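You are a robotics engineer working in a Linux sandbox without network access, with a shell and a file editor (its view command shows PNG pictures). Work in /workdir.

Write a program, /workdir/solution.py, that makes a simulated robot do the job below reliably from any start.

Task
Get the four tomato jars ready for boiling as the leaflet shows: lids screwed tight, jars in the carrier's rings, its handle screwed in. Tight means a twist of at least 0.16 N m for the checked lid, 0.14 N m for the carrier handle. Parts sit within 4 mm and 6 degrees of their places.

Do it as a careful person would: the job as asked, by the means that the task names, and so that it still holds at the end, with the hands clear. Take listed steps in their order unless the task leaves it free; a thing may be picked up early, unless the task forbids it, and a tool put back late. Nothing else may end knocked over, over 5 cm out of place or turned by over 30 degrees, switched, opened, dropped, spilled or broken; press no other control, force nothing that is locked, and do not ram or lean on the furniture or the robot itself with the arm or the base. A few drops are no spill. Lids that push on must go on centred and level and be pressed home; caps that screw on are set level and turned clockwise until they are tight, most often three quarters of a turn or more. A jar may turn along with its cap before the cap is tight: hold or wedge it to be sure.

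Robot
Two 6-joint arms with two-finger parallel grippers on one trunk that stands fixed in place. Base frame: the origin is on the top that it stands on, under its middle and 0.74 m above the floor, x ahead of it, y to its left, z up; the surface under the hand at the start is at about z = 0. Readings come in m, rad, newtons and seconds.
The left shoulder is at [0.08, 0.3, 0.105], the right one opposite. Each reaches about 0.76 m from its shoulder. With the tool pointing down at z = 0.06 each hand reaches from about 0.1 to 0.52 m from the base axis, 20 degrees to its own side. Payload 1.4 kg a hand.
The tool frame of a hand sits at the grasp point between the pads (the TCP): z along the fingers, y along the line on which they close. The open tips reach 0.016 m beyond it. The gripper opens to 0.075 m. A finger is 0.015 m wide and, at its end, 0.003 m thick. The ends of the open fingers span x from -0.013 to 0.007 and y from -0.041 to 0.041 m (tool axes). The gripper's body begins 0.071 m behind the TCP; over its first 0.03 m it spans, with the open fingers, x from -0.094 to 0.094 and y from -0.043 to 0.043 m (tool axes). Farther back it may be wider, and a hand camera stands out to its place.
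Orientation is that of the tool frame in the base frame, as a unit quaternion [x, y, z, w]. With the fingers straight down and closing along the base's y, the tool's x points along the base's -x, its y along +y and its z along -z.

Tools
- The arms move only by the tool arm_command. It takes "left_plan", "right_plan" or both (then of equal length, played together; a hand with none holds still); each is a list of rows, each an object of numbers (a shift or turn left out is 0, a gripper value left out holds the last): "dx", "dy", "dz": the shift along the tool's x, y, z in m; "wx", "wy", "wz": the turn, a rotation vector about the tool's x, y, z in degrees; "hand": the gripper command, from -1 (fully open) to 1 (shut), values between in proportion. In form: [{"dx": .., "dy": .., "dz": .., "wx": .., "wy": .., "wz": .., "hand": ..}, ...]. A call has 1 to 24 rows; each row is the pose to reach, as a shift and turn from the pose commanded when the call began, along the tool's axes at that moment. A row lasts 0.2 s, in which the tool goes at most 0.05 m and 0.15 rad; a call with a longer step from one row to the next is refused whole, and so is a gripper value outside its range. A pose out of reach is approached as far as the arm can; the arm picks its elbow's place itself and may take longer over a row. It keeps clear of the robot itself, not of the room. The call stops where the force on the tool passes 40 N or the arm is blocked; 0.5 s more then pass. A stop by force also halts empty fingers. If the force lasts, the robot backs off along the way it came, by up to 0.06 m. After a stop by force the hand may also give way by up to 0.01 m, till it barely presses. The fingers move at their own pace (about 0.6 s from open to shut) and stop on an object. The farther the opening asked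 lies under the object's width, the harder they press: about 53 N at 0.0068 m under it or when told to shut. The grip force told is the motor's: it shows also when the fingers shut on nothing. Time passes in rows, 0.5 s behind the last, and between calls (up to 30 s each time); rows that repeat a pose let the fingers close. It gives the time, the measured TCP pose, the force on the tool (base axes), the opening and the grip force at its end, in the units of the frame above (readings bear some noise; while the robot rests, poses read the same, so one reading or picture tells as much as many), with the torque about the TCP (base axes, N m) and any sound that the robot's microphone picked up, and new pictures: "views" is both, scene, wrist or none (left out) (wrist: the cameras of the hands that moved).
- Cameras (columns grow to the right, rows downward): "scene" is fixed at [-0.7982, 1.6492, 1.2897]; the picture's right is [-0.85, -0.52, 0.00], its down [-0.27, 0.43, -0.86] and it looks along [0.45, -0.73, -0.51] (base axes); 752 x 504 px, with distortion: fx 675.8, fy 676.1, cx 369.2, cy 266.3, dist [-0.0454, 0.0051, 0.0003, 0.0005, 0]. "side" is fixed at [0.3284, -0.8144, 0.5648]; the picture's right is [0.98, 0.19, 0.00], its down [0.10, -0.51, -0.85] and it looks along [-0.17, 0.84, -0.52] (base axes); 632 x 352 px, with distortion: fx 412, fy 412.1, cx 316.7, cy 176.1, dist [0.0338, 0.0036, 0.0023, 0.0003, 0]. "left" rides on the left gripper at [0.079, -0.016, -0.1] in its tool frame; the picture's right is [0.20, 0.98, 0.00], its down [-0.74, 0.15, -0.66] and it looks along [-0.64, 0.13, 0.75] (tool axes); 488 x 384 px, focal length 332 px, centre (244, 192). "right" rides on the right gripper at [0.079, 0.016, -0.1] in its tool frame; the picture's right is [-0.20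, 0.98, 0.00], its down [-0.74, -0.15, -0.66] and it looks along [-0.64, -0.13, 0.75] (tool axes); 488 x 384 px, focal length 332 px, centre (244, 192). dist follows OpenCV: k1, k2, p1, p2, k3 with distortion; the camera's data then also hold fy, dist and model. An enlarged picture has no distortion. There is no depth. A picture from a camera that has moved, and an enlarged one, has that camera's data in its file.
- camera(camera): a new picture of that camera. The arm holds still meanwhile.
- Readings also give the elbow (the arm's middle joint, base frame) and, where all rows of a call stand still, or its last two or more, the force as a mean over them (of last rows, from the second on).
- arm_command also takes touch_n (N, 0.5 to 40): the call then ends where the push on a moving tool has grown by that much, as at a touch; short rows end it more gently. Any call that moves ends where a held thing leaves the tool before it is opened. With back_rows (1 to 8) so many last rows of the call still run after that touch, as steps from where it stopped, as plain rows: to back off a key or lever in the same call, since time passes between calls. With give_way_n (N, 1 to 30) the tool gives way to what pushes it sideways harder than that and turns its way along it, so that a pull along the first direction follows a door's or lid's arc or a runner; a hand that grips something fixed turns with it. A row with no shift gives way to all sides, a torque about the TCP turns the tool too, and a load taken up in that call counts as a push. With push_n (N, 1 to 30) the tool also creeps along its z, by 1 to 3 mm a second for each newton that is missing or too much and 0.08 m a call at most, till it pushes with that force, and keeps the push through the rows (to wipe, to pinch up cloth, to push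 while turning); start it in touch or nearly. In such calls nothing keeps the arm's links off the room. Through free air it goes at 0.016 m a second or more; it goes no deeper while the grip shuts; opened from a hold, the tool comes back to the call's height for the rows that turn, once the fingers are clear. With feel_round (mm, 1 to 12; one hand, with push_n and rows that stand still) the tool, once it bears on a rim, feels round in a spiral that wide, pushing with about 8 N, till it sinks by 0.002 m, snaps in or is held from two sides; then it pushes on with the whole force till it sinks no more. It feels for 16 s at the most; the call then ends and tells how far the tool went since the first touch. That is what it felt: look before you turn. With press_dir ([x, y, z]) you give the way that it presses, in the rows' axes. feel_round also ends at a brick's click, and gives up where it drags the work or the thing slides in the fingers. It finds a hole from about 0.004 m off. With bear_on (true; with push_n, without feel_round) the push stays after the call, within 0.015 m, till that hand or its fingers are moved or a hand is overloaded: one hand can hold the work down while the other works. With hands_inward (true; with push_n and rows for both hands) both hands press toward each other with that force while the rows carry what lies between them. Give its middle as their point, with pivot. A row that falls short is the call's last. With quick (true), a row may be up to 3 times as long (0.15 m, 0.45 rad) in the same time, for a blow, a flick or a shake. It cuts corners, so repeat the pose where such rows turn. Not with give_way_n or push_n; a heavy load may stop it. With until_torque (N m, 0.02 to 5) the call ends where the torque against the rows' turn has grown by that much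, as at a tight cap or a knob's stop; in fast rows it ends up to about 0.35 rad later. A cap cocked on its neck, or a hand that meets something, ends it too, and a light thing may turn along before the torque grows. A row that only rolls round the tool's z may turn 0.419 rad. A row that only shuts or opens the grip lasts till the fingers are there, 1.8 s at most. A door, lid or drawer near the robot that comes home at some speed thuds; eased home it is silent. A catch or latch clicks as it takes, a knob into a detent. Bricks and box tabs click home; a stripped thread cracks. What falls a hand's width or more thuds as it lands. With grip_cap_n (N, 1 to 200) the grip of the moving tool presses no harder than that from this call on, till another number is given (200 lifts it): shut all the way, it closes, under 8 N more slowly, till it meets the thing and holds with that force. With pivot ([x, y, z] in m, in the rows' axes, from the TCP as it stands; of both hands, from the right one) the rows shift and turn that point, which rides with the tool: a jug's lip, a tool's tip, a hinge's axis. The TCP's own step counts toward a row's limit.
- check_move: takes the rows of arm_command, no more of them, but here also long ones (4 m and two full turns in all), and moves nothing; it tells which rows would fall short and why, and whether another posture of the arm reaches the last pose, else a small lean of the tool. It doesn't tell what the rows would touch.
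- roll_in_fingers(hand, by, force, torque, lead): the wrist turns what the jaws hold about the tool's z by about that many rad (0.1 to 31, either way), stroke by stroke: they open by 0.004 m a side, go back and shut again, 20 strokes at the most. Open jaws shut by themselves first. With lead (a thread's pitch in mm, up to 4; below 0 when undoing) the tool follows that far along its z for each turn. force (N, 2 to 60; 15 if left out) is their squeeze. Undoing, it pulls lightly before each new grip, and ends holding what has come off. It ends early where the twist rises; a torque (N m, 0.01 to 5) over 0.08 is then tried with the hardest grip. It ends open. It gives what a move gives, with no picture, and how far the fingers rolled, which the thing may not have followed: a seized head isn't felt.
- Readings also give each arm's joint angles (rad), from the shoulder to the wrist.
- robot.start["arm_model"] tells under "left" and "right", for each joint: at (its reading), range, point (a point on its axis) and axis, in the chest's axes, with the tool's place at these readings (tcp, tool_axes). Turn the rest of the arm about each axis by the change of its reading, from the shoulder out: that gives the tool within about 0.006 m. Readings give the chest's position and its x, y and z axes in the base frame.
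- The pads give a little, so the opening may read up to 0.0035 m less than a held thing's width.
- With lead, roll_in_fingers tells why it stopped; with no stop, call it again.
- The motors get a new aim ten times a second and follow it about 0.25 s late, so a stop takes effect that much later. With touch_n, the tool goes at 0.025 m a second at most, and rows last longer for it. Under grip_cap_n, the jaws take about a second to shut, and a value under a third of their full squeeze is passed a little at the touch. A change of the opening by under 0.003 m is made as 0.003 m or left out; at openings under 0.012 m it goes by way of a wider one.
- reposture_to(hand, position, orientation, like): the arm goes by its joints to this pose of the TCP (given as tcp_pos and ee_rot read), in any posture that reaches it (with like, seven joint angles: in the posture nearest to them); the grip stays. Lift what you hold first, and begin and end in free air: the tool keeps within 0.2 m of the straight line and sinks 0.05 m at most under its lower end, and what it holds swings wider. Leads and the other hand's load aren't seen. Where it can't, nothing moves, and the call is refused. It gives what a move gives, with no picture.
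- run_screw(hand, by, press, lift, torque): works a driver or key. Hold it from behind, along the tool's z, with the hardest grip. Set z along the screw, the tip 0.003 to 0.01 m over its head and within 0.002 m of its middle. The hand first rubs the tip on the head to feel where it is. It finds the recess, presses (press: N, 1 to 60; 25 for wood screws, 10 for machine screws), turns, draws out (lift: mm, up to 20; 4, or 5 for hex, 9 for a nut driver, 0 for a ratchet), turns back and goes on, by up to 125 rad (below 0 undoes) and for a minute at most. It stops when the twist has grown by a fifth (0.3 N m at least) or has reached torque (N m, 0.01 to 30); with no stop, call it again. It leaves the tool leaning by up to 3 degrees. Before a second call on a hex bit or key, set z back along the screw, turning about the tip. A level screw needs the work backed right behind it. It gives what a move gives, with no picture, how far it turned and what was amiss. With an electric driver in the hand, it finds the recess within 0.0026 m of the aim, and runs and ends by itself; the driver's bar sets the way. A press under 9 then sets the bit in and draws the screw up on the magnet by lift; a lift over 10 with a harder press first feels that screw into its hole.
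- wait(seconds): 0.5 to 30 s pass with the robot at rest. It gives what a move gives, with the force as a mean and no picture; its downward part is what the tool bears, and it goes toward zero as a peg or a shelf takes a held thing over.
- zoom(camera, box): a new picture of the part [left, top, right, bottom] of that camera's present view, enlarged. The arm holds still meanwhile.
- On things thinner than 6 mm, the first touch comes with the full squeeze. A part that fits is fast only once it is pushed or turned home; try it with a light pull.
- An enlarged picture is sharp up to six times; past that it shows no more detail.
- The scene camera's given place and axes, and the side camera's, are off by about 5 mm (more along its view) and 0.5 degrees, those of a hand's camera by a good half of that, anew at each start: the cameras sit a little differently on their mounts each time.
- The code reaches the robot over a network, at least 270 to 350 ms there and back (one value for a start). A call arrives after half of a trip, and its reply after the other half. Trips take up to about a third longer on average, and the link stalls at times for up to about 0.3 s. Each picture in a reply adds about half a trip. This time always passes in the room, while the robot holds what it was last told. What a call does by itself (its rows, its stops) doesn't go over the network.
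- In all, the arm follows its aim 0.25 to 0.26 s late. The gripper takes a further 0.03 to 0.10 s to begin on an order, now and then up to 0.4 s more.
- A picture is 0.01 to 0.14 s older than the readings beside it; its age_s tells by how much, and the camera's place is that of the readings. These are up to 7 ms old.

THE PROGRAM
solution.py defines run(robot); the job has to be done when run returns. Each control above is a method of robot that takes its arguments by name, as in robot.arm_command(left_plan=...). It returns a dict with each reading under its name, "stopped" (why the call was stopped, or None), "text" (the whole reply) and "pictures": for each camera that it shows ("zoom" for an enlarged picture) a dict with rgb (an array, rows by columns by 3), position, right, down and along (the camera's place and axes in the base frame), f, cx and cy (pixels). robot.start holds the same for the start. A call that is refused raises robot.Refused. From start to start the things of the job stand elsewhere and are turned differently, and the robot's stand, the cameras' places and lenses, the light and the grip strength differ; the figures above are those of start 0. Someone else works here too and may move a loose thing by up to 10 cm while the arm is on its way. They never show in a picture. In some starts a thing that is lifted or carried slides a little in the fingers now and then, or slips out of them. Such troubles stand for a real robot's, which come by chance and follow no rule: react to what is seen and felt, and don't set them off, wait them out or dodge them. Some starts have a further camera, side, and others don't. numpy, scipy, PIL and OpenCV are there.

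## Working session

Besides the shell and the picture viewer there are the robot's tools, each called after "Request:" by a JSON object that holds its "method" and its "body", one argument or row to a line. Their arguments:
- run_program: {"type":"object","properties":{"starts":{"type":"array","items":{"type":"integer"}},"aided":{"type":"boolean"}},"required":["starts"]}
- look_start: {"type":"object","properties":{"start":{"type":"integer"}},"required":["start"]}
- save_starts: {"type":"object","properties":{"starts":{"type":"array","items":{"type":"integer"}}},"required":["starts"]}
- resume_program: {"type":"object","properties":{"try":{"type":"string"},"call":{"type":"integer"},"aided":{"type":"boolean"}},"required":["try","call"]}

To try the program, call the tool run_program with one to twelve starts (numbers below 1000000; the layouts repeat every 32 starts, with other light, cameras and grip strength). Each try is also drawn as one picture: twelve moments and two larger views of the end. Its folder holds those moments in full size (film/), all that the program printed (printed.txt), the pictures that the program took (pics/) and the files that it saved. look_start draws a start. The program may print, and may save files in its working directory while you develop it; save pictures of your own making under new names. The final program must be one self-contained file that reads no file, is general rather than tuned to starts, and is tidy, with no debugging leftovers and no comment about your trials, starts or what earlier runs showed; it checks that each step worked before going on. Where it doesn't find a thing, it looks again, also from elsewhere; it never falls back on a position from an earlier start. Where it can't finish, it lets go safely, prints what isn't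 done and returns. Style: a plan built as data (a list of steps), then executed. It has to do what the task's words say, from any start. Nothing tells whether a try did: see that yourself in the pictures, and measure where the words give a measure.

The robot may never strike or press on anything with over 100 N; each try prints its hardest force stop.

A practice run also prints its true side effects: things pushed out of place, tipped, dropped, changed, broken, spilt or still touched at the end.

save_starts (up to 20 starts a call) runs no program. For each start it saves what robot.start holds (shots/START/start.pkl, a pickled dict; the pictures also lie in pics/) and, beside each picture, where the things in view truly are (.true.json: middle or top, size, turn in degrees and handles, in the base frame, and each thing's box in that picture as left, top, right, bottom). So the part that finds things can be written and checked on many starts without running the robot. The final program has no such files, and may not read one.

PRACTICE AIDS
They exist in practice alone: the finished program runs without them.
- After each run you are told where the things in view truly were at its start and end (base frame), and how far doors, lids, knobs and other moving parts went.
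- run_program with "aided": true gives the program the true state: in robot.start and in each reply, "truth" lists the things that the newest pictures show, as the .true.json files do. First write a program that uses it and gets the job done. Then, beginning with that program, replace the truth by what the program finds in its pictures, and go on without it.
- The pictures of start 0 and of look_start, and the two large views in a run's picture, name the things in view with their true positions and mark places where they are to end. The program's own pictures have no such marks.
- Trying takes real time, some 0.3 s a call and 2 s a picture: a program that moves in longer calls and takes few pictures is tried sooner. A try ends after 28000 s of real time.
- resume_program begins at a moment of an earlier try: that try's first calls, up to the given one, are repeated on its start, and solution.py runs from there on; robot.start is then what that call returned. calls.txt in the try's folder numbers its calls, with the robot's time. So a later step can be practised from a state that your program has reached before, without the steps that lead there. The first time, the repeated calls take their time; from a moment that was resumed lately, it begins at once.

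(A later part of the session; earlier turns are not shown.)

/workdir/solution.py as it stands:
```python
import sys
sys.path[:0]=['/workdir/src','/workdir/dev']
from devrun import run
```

Request:
{"method": "run_program", "body": {
  "starts": [33,34,35,39,40,45,48,51,52,56,61,63],
  "aided": true
}}

```text
start 33: the program ran to its end; ended at 1873 s after 874 calls; force stops 0; side effects: none; picture: runs/037_start33/film.png
truly, at the start (base frame, m): jar carrier middle [0.325, 0.136, 0.016], turned -95.0 degrees; tomato jar middle [0.208, 0.419, 0.051], turned 24.0 degrees; tomato jar middle [0.236, 0.3, 0.051], turned -13.0 degrees; tomato jar middle [0.394, 0.458, 0.051], turned -143.0 degrees; tomato jar middle [0.427, 0.33, 0.051], turned 72.0 degrees; checked lid middle [0.318, -0.02, 0.014], turned -75.0 degrees; checked lid middle [0.214, -0.226, 0.016], turned -34.0 degrees; checked lid middle [0.428, -0.034, 0.015], turned 87.0 degrees; checked lid middle [0.321, -0.227, 0.016], turned -110.0 degrees; carrier handle middle [0.312, -0.099, 0.024], turned 128.0 degrees; jar board middle [0.336, 0.362, 0.005], turned -88.0 degrees; lid board middle [0.319, -0.129, 0.011], turned -90.0 degrees; preserves leaflet middle [0.598, 0.113, 0.133], turned -89.0 degrees; trivet base middle [0.575, 0.467, 0.011], turned -90.0 degrees
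truly, at the end (base frame, m): jar carrier middle [0.33, 0.135, 0.016], turned -94.0 degrees; tomato jar middle [0.288, 0.098, 0.05], turned 167.0 degrees; tomato jar middle [0.367, 0.09, 0.05], turned 31.0 degrees; tomato jar middle [0.293, 0.18, 0.05], turned 132.0 degrees; tomato jar middle [0.374, 0.173, 0.05], turned 8.0 degrees; checked lid middle [0.367, 0.09, 0.087], turned -46.0 degrees; checked lid middle [0.293, 0.18, 0.087], turned -171.0 degrees; checked lid middle [0.374, 0.173, 0.087], turned -61.0 degrees; checked lid middle [0.288, 0.098, 0.087], turned -139.0 degrees; carrier handle middle [0.33, 0.135, 0.078], turned 178.0 degrees; jar board middle [0.336, 0.362, 0.005], turned -88.0 degrees; lid board middle [0.319, -0.129, 0.011], turned -90.0 degrees
All done.
t 1872 cpu 91

start 34: the program ran to its end; ended at 2387 s after 1111 calls; force stops 0; side effects: none; picture: runs/037_start34/film.png
truly, at the start (base frame, m): jar carrier middle [0.335, 0.026, 0.016], turned -90.0 degrees; tomato jar middle [0.149, 0.291, 0.027], turned -89.0 degrees; tomato jar middle [0.336, 0.125, 0.04], turned 3.0 degrees; tomato jar middle [0.355, 0.34, 0.051], turned -7.0 degrees; tomato jar middle [0.431, 0.202, 0.051], turned -114.0 degrees; checked lid middle [0.255, -0.192, 0.016], turned 8.0 degrees; checked lid middle [0.147, -0.194, 0.006], turned 142.0 degrees; checked lid middle [0.385, -0.231, 0.016], turned 45.0 degrees; checked lid middle [0.392, -0.33, 0.014], turned 87.0 degrees; carrier handle middle [0.405, -0.13, 0.019], turned 88.0 degrees; jar board middle [0.335, 0.277, 0.005], turned -90.0 degrees; lid board middle [0.335, -0.223, 0.011], turned -90.0 degrees; trivet base middle [0.575, 0.367, 0.011], turned -90.0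 degrees; preserves leaflet middle [0.589, 0.046, 0.133], turned -92.0 degrees
truly, at the end (base frame, m): jar carrier middle [0.336, 0.027, 0.016], turned -90.0 degrees; tomato jar middle [0.295, 0.069, 0.05], turned 76.0 degrees; tomato jar middle [0.378, -0.014, 0.05], turned -55.0 degrees; tomato jar middle [0.296, -0.012, 0.05], turned -96.0 degrees; tomato jar middle [0.375, 0.066, 0.05], turned 143.0 degrees; checked lid middle [0.378, -0.014, 0.087], turned 144.0 degrees; checked lid middle [0.296, -0.012, 0.087], turned -14.0 degrees; checked lid middle [0.375, 0.066, 0.087], turned 70.0 degrees; checked lid middle [0.295, 0.069, 0.087], turned 18.0 degrees; carrier handle middle [0.336, 0.027, 0.078], turned 168.0 degrees; jar board middle [0.335, 0.277, 0.005], turned -90.0 degrees; lid board middle [0.335, -0.223, 0.011], turned -90.0 degrees
Trying to set the handle on its stud: the handle did not come to rest where it should.
Trying to put the handle down: the handle did not come to rest where it should.
Trying to put the handle down: the handle did not come to rest where it should.
All done.
t 2386 cpu 174

start 35: the program ran to its end; ended at 1900 s after 871 calls; force stops 0; side effects: none; picture: runs/037_start35/film.png
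truly, at the start (base frame, m): jar carrier middle [0.335, 0.127, 0.016], turned -90.0 degrees; tomato jar middle [0.304, 0.451, 0.051], turned -14.0 degrees; tomato jar middle [0.228, 0.357, 0.051], turned -14.0 degrees; tomato jar middle [0.326, 0.369, 0.051], turned -2.0 degrees; tomato jar middle [0.409, 0.374, 0.051], turned 77.0 degrees; checked lid middle [0.257, -0.018, 0.015], turned -96.0 degrees; checked lid middle [0.067, -0.124, 0.006], turned 107.0 degrees; checked lid middle [0.453, -0.207, 0.015], turned -2.0 degrees; checked lid middle [0.34, -0.173, 0.016], turned -30.0 degrees; carrier handle middle [0.396, -0.022, 0.02], turned 178.0 degrees; jar board middle [0.324, 0.394, 0.005], turned -86.0 degrees; lid board middle [0.335, -0.123, 0.011], turned -90.0 degrees; preserves leaflet middle [0.587, 0.101, 0.133], turned -91.0 degrees; trivet base middle [0.575, 0.467, 0.011], turned -90.0 degrees
truly, at the end (base frame, m): jar carrier middle [0.336, 0.126, 0.016], turned -90.0 degrees; tomato jar middle [0.295, 0.169, 0.05], turned -63.0 degrees; tomato jar middle [0.378, 0.167, 0.05], turned 22.0 degrees; tomato jar middle [0.377, 0.086, 0.05], turned 78.0 degrees; tomato jar middle [0.297, 0.085, 0.05], turned 17.0 degrees; checked lid middle [0.377, 0.086, 0.087], turned -120.0 degrees; checked lid middle [0.295, 0.169, 0.087], turned 96.0 degrees; checked lid middle [0.297, 0.085, 0.087], turned -101.0 degrees; checked lid middle [0.378, 0.167, 0.087], turned -54.0 degrees; carrier handle middle [0.336, 0.126, 0.078], turned -150.0 degrees; jar board middle [0.324, 0.394, 0.005], turned -86.0 degrees; lid board middle [0.335, -0.123, 0.011], turned -90.0 degrees
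All done.
t 1900 cpu 110

start 39: the program ran to its end; ended at 2277 s after 1083 calls; force stops 0; side effects: none; picture: runs/037_start39/film.png
truly, at the start (base frame, m): jar carrier middle [0.322, -0.145, 0.016], turned 171.0 degrees; tomato jar middle [0.219, 0.196, 0.051], turned -113.0 degrees; tomato jar middle [0.12, -0.092, 0.028], turned -76.0 degrees; tomato jar middle [0.333, 0.203, 0.051], turned 26.0 degrees; tomato jar middle [0.236, 0.076, 0.051], turned 80.0 degrees; checked lid middle [0.16, -0.279, 0.013], turned 122.0 degrees; checked lid middle [0.025, -0.449, 0.006], turned 172.0 degrees; checked lid middle [0.399, -0.323, 0.016], turned 86.0 degrees; checked lid middle [0.293, -0.465, 0.016], turned 74.0 degrees; carrier handle middle [0.383, -0.396, 0.02], turned -47.0 degrees; lid board middle [0.285, -0.373, 0.011], turned -90.0 degrees; trivet base middle [0.525, 0.217, 0.011], turned -90.0 degrees; preserves leaflet middle [0.545, -0.123, 0.133], turned -90.0 degrees; jar board middle [0.277, 0.129, 0.005], turned -86.0 degrees; pressure plate middle [0.275, -0.501, -0.244], turned -90.0 degrees
truly, at the end (base frame, m): jar carrier middle [0.325, -0.144, 0.016], turned 172.0 degrees; tomato jar middle [0.37, -0.108, 0.05], turned 87.0 degrees; tomato jar middle [0.291, -0.096, 0.05], turned -15.0 degrees; tomato jar middle [0.28, -0.176, 0.05], turned 76.0 degrees; tomato jar middle [0.36, -0.189, 0.05], turned 4.0 degrees; checked lid middle [0.291, -0.096, 0.087], turned -177.0 degrees; checked lid middle [0.37, -0.108, 0.087], turned 138.0 degrees; checked lid middle [0.36, -0.189, 0.087], turned -170.0 degrees; checked lid middle [0.28, -0.176, 0.087], turned -154.0 degrees; carrier handle middle [0.325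, -0.144, 0.078], turned 135.0 degrees; lid board middle [0.285, -0.373, 0.011], turned -90.0 degrees; jar board middle [0.277, 0.129, 0.005], turned -86.0 degrees
Trying to set lid 2 on its jar: the lid did not go into its place.
All done.
t 2276 cpu 178

start 40: the program ran to its end; ended at 2242 s after 1102 calls; force stops 0; side effects: none; picture: runs/037_start40/film.png
truly, at the start (base frame, m): jar carrier middle [0.328, 0.134, 0.016], turned -86.0 degrees; tomato jar middle [0.252, 0.469, 0.051], turned -118.0 degrees; tomato jar middle [0.206, 0.357, 0.051], turned 138.0 degrees; tomato jar middle [0.384, 0.386, 0.051], turned 58.0 degrees; tomato jar middle [0.351, 0.288, 0.051], turned -145.0 degrees; checked lid middle [0.363, -0.22, 0.015], turned -111.0 degrees; checked lid middle [0.151, -0.105, 0.006], turned -136.0 degrees; checked lid middle [0.426, -0.023, 0.016], turned 87.0 degrees; checked lid middle [0.46, -0.186, 0.016], turned 101.0 degrees; carrier handle middle [0.334, -0.01, 0.024], turned 79.0 degrees; jar board middle [0.3, 0.363, 0.005], turned -97.0 degrees; lid board middle [0.346, -0.116, 0.011], turned -86.0 degrees; preserves leaflet middle [0.595, 0.127, 0.133], turned -90.0 degrees; trivet base middle [0.575, 0.467, 0.011], turned -90.0 degrees; oak stave middle [0.34, 0.515, -0.212], turned -90.0 degrees; oak stave middle [0.275, 0.515, -0.212], turned -90.0 degrees
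truly, at the end (base frame, m): jar carrier middle [0.329, 0.134, 0.016], turned -86.0 degrees; tomato jar middle [0.285, 0.173, 0.05], turned 11.0 degrees; tomato jar middle [0.364, 0.178, 0.05], turned 150.0 degrees; tomato jar middle [0.294, 0.09, 0.05], turned 118.0 degrees; tomato jar middle [0.372, 0.099, 0.05], turned 164.0 degrees; checked lid middle [0.285, 0.173, 0.087], turned 91.0 degrees; checked lid middle [0.364, 0.178, 0.087], turned -124.0 degrees; checked lid middle [0.372, 0.099, 0.087], turned 172.0 degrees; checked lid middle [0.294, 0.09, 0.087], turned -127.0 degrees; carrier handle middle [0.329, 0.134, 0.078], turned -146.0 degrees; jar board middle [0.3, 0.363, 0.005], turned -97.0 degrees; lid board middle [0.346, -0.116, 0.011], turned -86.0 degrees
Trying to set the handle on its stud: the handle did not find its stud.
All done.
t 2242 cpu 96

start 45: the program ran to its end; ended at 2235 s after 1094 calls; force stops 0; side effects: none; picture: runs/037_start45/film.png
truly, at the start (base frame, m): jar carrier middle [0.35, 0.087, 0.016], turned 74.0 degrees; tomato jar middle [0.285, 0.498, 0.027], turned -3.0 degrees; tomato jar middle [0.3, 0.268, 0.051], turned 147.0 degrees; tomato jar middle [0.252, 0.354, 0.051], turned -163.0 degrees; tomato jar middle [0.411, 0.259, 0.051], turned -113.0 degrees; checked lid middle [0.197, -0.147, 0.014], turned -91.0 degrees; checked lid middle [0.237, -0.254, 0.016], turned 51.0 degrees; checked lid middle [0.452, -0.076, 0.013], turned 104.0 degrees; checked lid middle [0.366, -0.245, 0.016], turned 62.0 degrees; carrier handle middle [0.471, -0.227, 0.02], turned -36.0 degrees; jar board middle [0.335, 0.327, 0.005], turned -90.0 degrees; lid board middle [0.335, -0.173, 0.011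], turned -90.0 degrees; trivet base middle [0.575, 0.417, 0.011], turned -90.0 degrees; preserves leaflet middle [0.596, 0.063, 0.133], turned -90.0 degrees; hoop board middle [0.215, -0.213, -0.26], turned -90.0 degrees
truly, at the end (base frame, m): jar carrier middle [0.351, 0.087, 0.016], turned 74.0 degrees; tomato jar middle [0.325, 0.138, 0.05], turned -133.0 degrees; tomato jar middle [0.401, 0.116, 0.05], turned 155.0 degrees; tomato jar middle [0.3, 0.06, 0.05], turned -1.0 degrees; tomato jar middle [0.38, 0.037, 0.05], turned 133.0 degrees; checked lid middle [0.401, 0.116, 0.087], turned 158.0 degrees; checked lid middle [0.325, 0.138, 0.087], turned 118.0 degrees; checked lid middle [0.38, 0.037, 0.087], turned 161.0 degrees; checked lid middle [0.3, 0.06, 0.087], turned 135.0 degrees; carrier handle middle [0.351, 0.087, 0.078], turned -81.0 degrees; jar board middle [0.335, 0.327, 0.005], turned -90.0 degrees; lid board middle [0.335, -0.173, 0.011], turned -90.0 degrees
All done.
t 2235 cpu 131

start 48: the program ran to its end; ended at 2070 s after 982 calls; force stops 0; side effects: none; picture: runs/037_start48/film.png
truly, at the start (base frame, m): jar carrier middle [0.383, 0.136, 0.016], turned -4.0 degrees; tomato jar middle [0.211, 0.395, 0.051], turned 21.0 degrees; tomato jar middle [0.265, 0.297, 0.051], turned 95.0 degrees; tomato jar middle [0.337, 0.541, 0.028], turned 4.0 degrees; tomato jar middle [0.352, 0.317, 0.051], turned 64.0 degrees; checked lid middle [0.272, -0.014, 0.013], turned -161.0 degrees; checked lid middle [0.212, -0.156, 0.016], turned -28.0 degrees; checked lid middle [0.415, -0.019, 0.015], turned 148.0 degrees; checked lid middle [0.35, -0.181, 0.016], turned 51.0 degrees; carrier handle middle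 [0.199, -0.025, 0.014], turned -122.0 degrees; jar board middle [0.327, 0.379, 0.005], turned -90.0 degrees; lid board middle [0.335, -0.123, 0.011], turned -90.0 degrees; preserves leaflet middle [0.595, 0.127, 0.133], turned -90.0 degrees; trivet base middle [0.575, 0.467, 0.011], turned -90.0 degrees
truly, at the end (base frame, m): jar carrier middle [0.387, 0.136, 0.016], turned -5.0 degrees; tomato jar middle [0.343, 0.099, 0.05], turned 175.0 degrees; tomato jar middle [0.429, 0.174, 0.05], turned 155.0 degrees; tomato jar middle [0.351, 0.18, 0.05], turned 5.0 degrees; tomato jar middle [0.425, 0.092, 0.05], turned 39.0 degrees; checked lid middle [0.429, 0.174, 0.087], turned -55.0 degrees; checked lid middle [0.351, 0.18, 0.087], turned 77.0 degrees; checked lid middle [0.425, 0.092, 0.087], turned -164.0 degrees; checked lid middle [0.343, 0.099, 0.087], turned 138.0 degrees; carrier handle middle [0.387, 0.136, 0.078], turned -165.0 degrees; jar board middle [0.327, 0.379, 0.005], turned -90.0 degrees; lid board middle [0.335, -0.123, 0.011], turned -90.0 degrees
Trying to set lid 2 on its jar: the lid is no longer where it was.
All done.
t 2070 cpu 148

start 51: the program ran to its end; ended at 1873 s after 877 calls; force stops 0; side effects: none; picture: runs/037_start51/film.png
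truly, at the start (base frame, m): jar carrier middle [0.252, -0.091, 0.016], turned -21.0 degrees; tomato jar middle [0.218, 0.207, 0.051], turned 69.0 degrees; tomato jar middle [0.344, 0.127, 0.051], turned -64.0 degrees; tomato jar middle [0.38, 0.244, 0.051], turned 85.0 degrees; tomato jar middle [0.437, 0.08, 0.051], turned 8.0 degrees; checked lid middle [0.206, -0.278, 0.016], turned -114.0 degrees; checked lid middle [0.137, -0.409, 0.006], turned -30.0 degrees; checked lid middle [0.299, -0.417, 0.016], turned -79.0 degrees; checked lid middle [0.426, -0.399, 0.016], turned -28.0 degrees; carrier handle middle [0.31, -0.3, 0.024], turned -161.0 degrees; lid board middle [0.335, -0.323, 0.011], turned -90.0 degrees; jar board middle [0.329, 0.164, 0.005], turned -84.0 degrees; trivet base middle [0.575, 0.267, 0.011], turned -90.0 degrees; preserves leaflet middle [0.585, -0.066, 0.133], turned -89.0 degrees
truly, at the end (base frame, m): jar carrier middle [0.255, -0.09, 0.016], turned -20.0 degrees; tomato jar middle [0.203, -0.112, 0.05], turned 62.0 degrees; tomato jar middle [0.279, -0.142, 0.05], turned 148.0 degrees; tomato jar middle [0.232, -0.037, 0.05], turned 21.0 degrees; tomato jar middle [0.308, -0.068, 0.05], turned 170.0 degrees; checked lid middle [0.279, -0.142, 0.087], turned 89.0 degrees; checked lid middle [0.203, -0.112, 0.087], turned -157.0 degrees; checked lid middle [0.308, -0.068, 0.087], turned -109.0 degrees; checked lid middle [0.232, -0.037, 0.087], turned -141.0 degrees; carrier handle middle [0.255, -0.09, 0.078], turned -169.0 degrees; lid board middle [0.335, -0.323, 0.011], turned -90.0 degrees; jar board middle [0.329, 0.164, 0.005], turned -84.0 degrees
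All done.
t 1873 cpu 99

start 52: the program ran to its end; ended at 2057 s after 945 calls; force stops 0; side effects: none; picture: runs/037_start52/film.png
truly, at the start (base frame, m): jar carrier middle [0.237, -0.098, 0.016], turned -84.0 degrees; tomato jar middle [0.226, 0.243, 0.051], turned 41.0 degrees; tomato jar middle [0.149, 0.028, 0.027], turned 132.0 degrees; tomato jar middle [0.339, 0.339, 0.027], turned 0.0 degrees; tomato jar middle [0.335, 0.201, 0.051], turned 174.0 degrees; checked lid middle [0.202, -0.274, 0.014], turned -20.0 degrees; checked lid middle [0.284, -0.424, 0.016], turned -8.0 degrees; checked lid middle [0.33, -0.287, 0.016], turned 61.0 degrees; checked lid middle [0.432, -0.408, 0.016], turned -77.0 degrees; carrier handle middle [0.423, -0.255, 0.019], turned 159.0 degrees; lid board middle [0.34, -0.329, 0.011], turned -89.0 degrees; jar board middle [0.335, 0.177, 0.005], turned -90.0 degrees; trivet base middle [0.575, 0.267, 0.011], turned -90.0 degrees; preserves leaflet middle [0.591, -0.095, 0.133], turned -92.0 degrees; hoop board middle [0.215, -0.363, -0.26], turned -90.0 degrees; stave board middle [0.215, 0.217, -0.252], turned -90.0 degrees
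truly, at the end (base frame, m): jar carrier middle [0.239, -0.095, 0.016], turned -84.0 degrees; tomato jar middle [0.275, -0.052, 0.05], turned -47.0 degrees; tomato jar middle [0.285, -0.131, 0.05], turned -8.0 degrees; tomato jar middle [0.194, -0.06, 0.05], turned -43.0 degrees; tomato jar middle [0.204, -0.14, 0.05], turned 119.0 degrees; checked lid middle [0.285, -0.131, 0.087], turned -10.0 degrees; checked lid middle [0.275, -0.052, 0.087], turned -127.0 degrees; checked lid middle [0.204, -0.14, 0.087], turned -138.0 degrees; checked lid middle [0.194, -0.06, 0.087], turned -100.0 degrees; carrier handle middle [0.239, -0.095, 0.078], turned -121.0 degrees; lid board middle [0.34, -0.329, 0.011], turned -89.0 degrees; jar board middle [0.335, 0.177, 0.005], turned -90.0 degrees
All done.
t 2057 cpu 211

start 56: the program ran to its end; ended at 1971 s after 916 calls; force stops 0; side effects: none; picture: runs/037_start56/film.png
truly, at the start (base frame, m): jar carrier middle [0.24, 0.146, 0.016], turned -86.0 degrees; tomato jar middle [0.231, 0.463, 0.051], turned -155.0 degrees; tomato jar middle [0.226, 0.377, 0.051], turned 163.0 degrees; tomato jar middle [0.356, 0.466, 0.051], turned -32.0 degrees; tomato jar middle [0.415, 0.315, 0.051], turned -56.0 degrees; checked lid middle [0.291, -0.052, 0.016], turned 61.0 degrees; checked lid middle [0.155, -0.102, 0.006], turned 171.0 degrees; checked lid middle [0.388, -0.047, 0.016], turned 62.0 degrees; checked lid middle [0.345, -0.228, 0.016], turned 141.0 degrees; carrier handle middle [0.473, -0.21, 0.015], turned -31.0 degrees; lid board middle [0.341, -0.132, 0.011], turned -88.0 degrees; jar board middle [0.321, 0.403, 0.005], turned -96.0 degrees; pressure plate middle [0.325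, -0.251, -0.244], turned -90.0 degrees; stave board middle [0.215, 0.417, -0.252], turned -90.0 degrees; trivet base middle [0.575, 0.467, 0.011], turned -90.0 degrees
truly, at the end (base frame, m): jar carrier middle [0.239, 0.144, 0.016], turned -86.0 degrees; tomato jar middle [0.278, 0.188, 0.05], turned -146.0 degrees; tomato jar middle [0.284, 0.107, 0.05], turned -131.0 degrees; tomato jar middle [0.196, 0.183, 0.05], turned -73.0 degrees; tomato jar middle [0.203, 0.1, 0.05], turned 157.0 degrees; checked lid middle [0.284, 0.107, 0.087], turned -75.0 degrees; checked lid middle [0.278, 0.188, 0.087], turned 46.0 degrees; checked lid middle [0.203, 0.1, 0.087], turned 89.0 degrees; checked lid middle [0.196, 0.183, 0.087], turned 169.0 degrees; carrier handle middle [0.239, 0.144, 0.078], turned -168.0 degrees; jar board middle [0.321, 0.403, 0.005], turned -96.0 degrees; lid board middle [0.341, -0.132, 0.011], turned -88.0 degrees
Trying to stand jar 2 in its ring: the jar slipped out of the fingers.
All done.
t 1971 cpu 117

start 61: the program ran to its end; ended at 2413 s after 1091 calls; force stops 0; side effects: none; picture: runs/037_start61/film.png
truly, at the start (base frame, m): jar carrier middle [0.24, 0.095, 0.016], turned -87.0 degrees; tomato jar middle [0.144, 0.345, 0.028], turned 89.0 degrees; tomato jar middle [0.338, 0.379, 0.051], turned -171.0 degrees; tomato jar middle [0.443, 0.546, 0.027], turned -3.0 degrees; tomato jar middle [0.362, 0.213, 0.028], turned 178.0 degrees; checked lid middle [0.25, -0.073, 0.016], turned -90.0 degrees; checked lid middle [0.22, -0.21, 0.015], turned -97.0 degrees; checked lid middle [0.433, -0.131, 0.017], turned -121.0 degrees; checked lid middle [0.298, -0.177, 0.016], turned 18.0 degrees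; carrier handle middle [0.435, -0.219, 0.019], turned -35.0 degrees; jar board middle [0.335, 0.377, 0.005], turned -90.0 degrees; lid board middle [0.335, -0.123, 0.011], turned -90.0 degrees; trivet base middle [0.575, 0.467, 0.011], turned -90.0 degrees; preserves leaflet middle [0.591, 0.099, 0.133], turned -88.0 degrees; pressure plate middle [0.325, -0.251, -0.244], turned -90.0 degrees; brass washer middle [0.235, -0.253, -0.25], turned -90.0 degrees
truly, at the end (base frame, m): jar carrier middle [0.241, 0.094, 0.016], turned -87.0 degrees; tomato jar middle [0.198, 0.131, 0.05], turned -79.0 degrees; tomato jar middle [0.284, 0.056, 0.05], turned 110.0 degrees; tomato jar middle [0.281, 0.137, 0.05], turned -13.0 degrees; tomato jar middle [0.204, 0.051, 0.05], turned 136.0 degrees; checked lid middle [0.284, 0.056, 0.087], turned 168.0 degrees; checked lid middle [0.198, 0.131, 0.087], turned -137.0 degrees; checked lid middle [0.281, 0.137, 0.087], turned -106.0 degrees; checked lid middle [0.204, 0.051, 0.087], turned 57.0 degrees; carrier handle middle [0.241, 0.094, 0.078], turned -80.0 degrees; jar board middle [0.335, 0.377, 0.005], turned -90.0 degrees; lid board middle [0.335, -0.123, 0.011], turned -90.0 degrees
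All done.
t 2413 cpu 296

start 63: the program ran to its end; ended at 2396 s after 1144 calls; force stops 0; side effects: none; picture: runs/037_start63/film.png
truly, at the start (base frame, m): jar carrier middle [0.375, 0.021, 0.016], turned 93.0 degrees; tomato jar middle [0.302, 0.328, 0.051], turned -156.0 degrees; tomato jar middle [0.282, 0.11, 0.027], turned 158.0 degrees; tomato jar middle [0.43, 0.351, 0.051], turned 10.0 degrees; tomato jar middle [0.386, 0.19, 0.051], turned 2.0 degrees; checked lid middle [0.235, -0.126, 0.016], turned -10.0 degrees; checked lid middle [0.232, -0.279, 0.016], turned 55.0 degrees; checked lid middle [0.443, -0.126, 0.015], turned -56.0 degrees; checked lid middle [0.388, -0.287, 0.016], turned -107.0 degrees; carrier handle middle [0.342, -0.178, 0.024], turned 92.0 degrees; jar board middle [0.342, 0.284, 0.005], turned -88.0 degrees; lid board middle [0.335, -0.223, 0.011], turned -90.0 degrees; trivet base middle [0.575, 0.367, 0.011], turned -90.0 degrees; preserves leaflet middle [0.595, 0.027, 0.133], turned -90.0 degrees; oak stave middle [0.34, 0.415, -0.212], turned -90.0 degrees; oak stave middle [0.275, 0.415, -0.212], turned -90.0 degrees
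truly, at the end (base frame, m): jar carrier middle [0.378, 0.018, 0.016], turned 92.0 degrees; tomato jar middle [0.418, 0.061, 0.05], turned -70.0 degrees; tomato jar middle [0.338, 0.056, 0.05], turned 48.0 degrees; tomato jar middle [0.338, -0.024, 0.05], turned -80.0 degrees; tomato jar middle [0.421, -0.021, 0.05], turned 168.0 degrees; checked lid middle [0.421, -0.021, 0.087], turned 75.0 degrees; checked lid middle [0.338, 0.056, 0.087], turned -136.0 degrees; checked lid middle [0.418, 0.061, 0.087], turned 20.0 degrees; checked lid middle [0.338, -0.024, 0.087], turned -16.0 degrees; carrier handle middle [0.378, 0.018, 0.078], turned -164.0 degrees; jar board middle [0.342, 0.284, 0.005], turned -88.0 degrees; lid board middle [0.335, -0.223, 0.011], turned -90.0 degrees
Trying to stand jar 1 in its ring: the jar was stopped on its way down.
Trying to tighten lid 1: the fingers did not close on the lid as they should.
All done.
t 2396 cpu 222
```

```bash
cd /workdir/dev && cat ev.py lt.py && python3 ev.py 037 | cut -c1-250
```

```text
"""true relative turn of each lid on its jar, and the handle's history"""
import pickle,sys,glob,numpy as np
def ev(run,hist=False):
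    L=pickle.load(open(run+'/log.pkl','rb'));S={};H=[];last=None
    for e in L:
        T=e.get('truth')
        if not T or not e['pictures']: continue
        J=[x for x in T if x['name']=='tomato jar' and x['tilt']<5]
        C=[x for x in T if x['name']=='jar carrier']
        for x in T:
            if x['name']=='checked lid' and 0.08<x['centre'][2]<0.095:
                for j in J:
                    if np.hypot(*(np.array(j['centre'])-x['centre'])[:2])<0.005:
                        k=[k for k in S if np.hypot(*(np.array(k)-j['centre'][:2]))<0.02] or [tuple(j['centre'][:2])]
                        S.setdefault(k[0],[]).append((x['centre'][2],x['yaw']-j['yaw'],x['tilt']))
            if x['name']=='carrier handle' and x['tilt']<40:
                h=(x['centre'],x['yaw'],x['tilt'],C and C[0]['centre'][:2],C and C[0]['yaw'])
                if h[:3]!=last: H.append((e['n'],)+h)
                last=h[:3]
    out=[]
    for k,v in S.items():
        v=[a for a in v if a[0]<0.0915]
        out.append(f"z{v[0][0]*1e3:.0f}>{v[-1][0]*1e3:.0f}:{(v[0][1]-v[-1][1])%360:.0f}"+(f"t{v[-1][2]}" if v[-1][2] else ''))
    print(run.split('/')[-1],' '.join(out))
    if hist:
        for h in H: print('  ',h)
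if __name__=='__main__':
    for r in sorted(glob.glob(f'/workdir/runs/{sys.argv[1]}*')): ev(r,len(sys.argv)>2)
# lid turn relative to its jar after each stroke
import pickle,sys,glob,numpy as np
for d in sorted(glob.glob(f'/workdir/runs/{sys.argv[1]}_start*')):
    L=pickle.load(open(d+'/log.pkl','rb'));N=[l for l in open(d+'/notes.txt') if len(l.split())>3 and l.split()[1][0]=='c'];b=int(N[0].split()[1][1:]) if 'STEP' in N[0] else 0;o=[];step=''
    def rel(n,p):
        a,j=[min([x for x in L[n]['truth'] if x['name'].endswith(k)],key=lambda x:np.linalg.norm(p-x['centre'])) for k in('lid','jar')];return a['yaw']-j['yaw'],j['yaw'],np.array(a['centre'])
    for l in N:
        w=l.split();n=int(w[1][1:])-b
        if w[3] in('STEP','MARK'):
            step=l
            if o and 'tighten lid' in l: o.append('||')
            elif o and 'screw lid' not in l: print(d.split('start')[-1],*o);o=[]
        if w[3]=='confirm' and w[4].startswith('lid') and 'True True' in l: r0,j0,p=rel(n,np.array(l.split('[')[1].split(']')[0].split(),float)/1e3)
        if w[3]=='stroke' and 'lid' in step:
            r,j,p=rel(n,p);k=[i for i,x in enumerate(w) if x[0]=='g' and x[1:].isdigit()][0]
            o.append('%d(%s%s j%d)'%((r0-r)%360,w[k+1],'' if w[k+2]=='None' else '!'+w[k-2][1:],(j0-j+180)%360-180));j0=j
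037_start33 z91>87:270 z91>87:270 z91>87:271 z91>87:270
037_start34 z91>87:270 z91>87:270 z91>87:270 z91>87:270
037_start35 z91>87:284 z91>87:270 z91>87:269 z91>87:269
037_start39 z91>87:271 z91>87:269 z91>87:271 z91>87:270
037_start40 z91>87:270 z91>87:270 z91>87:269 z91>87:270
037_start45 z91>87:271 z91>87:270 z91>87:269 z91>87:271
037_start48 z91>87:271 z91>87:270 z91>87:270 z91>87:270
037_start51 z91>87:271 z91>87:270 z91>87:271 z91>87:270
037_start52 z91>87:269 z91>87:270 z91>87:270 z91>87:270
037_start56 z91>87:270 z91>87:269 z91>87:285 z91>87:270
037_start61 z91>87:270 z91>87:270 z91>87:270 z91>87:270
037_start63 z91>87:270 z91>87:270 z91>87:270 z91>87:270
```

```bash
cd /workdir && ls && wc -l src/*.py && ls runs | tail -30 && cat dev/build.py
```

```text
dev
final.py
mont.py
pics
runs
shots
solution.py
src
start0
tools_dump.py
tools_dump2.py
v
   189 src/a_geom.py
   152 src/b_space.py
   237 src/c_arm.py
   160 src/d_calib.py
   231 src/e_see.py
   224 src/f_find.py
   253 src/g_cell.py
   214 src/h_plan.py
   322 src/i_skill.py
   324 src/j_main.py
  2306 total
034_start31
034_start4
034_start7
034_start8
035_start1
035_start11
035_start15
035_start17
035_start18
035_start22
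035_start23
035_start24
035_start26
035_start3
035_start5
035_start8
036_start33
036_start43
037_start33
037_start34
037_start35
037_start39
037_start40
037_start45
037_start48
037_start51
037_start52
037_start56
037_start61
037_start63
import glob,sys,re
parts=[]
for f in sorted(glob.glob('/workdir/src/[a-j]_*.py')):
    parts.append(''.join(l for l in open(f) if not l.rstrip().endswith('# DEV')).strip('\n'))
s='\n\n\n'.join(parts)+'\n'
assert 'trace(' not in s
compile(s,'solution.py','exec')
open('/workdir/final.py','w').write(s)
if sys.argv[1]=='final': open('/workdir/solution.py','w').write(s)
else: open('/workdir/solution.py','w').write(f"import sys\nsys.path[:0]=['/workdir/src','/workdir/dev']\nfrom {sys.argv[1]} import run\n")
print(len(s.split('\n')),'lines')
```

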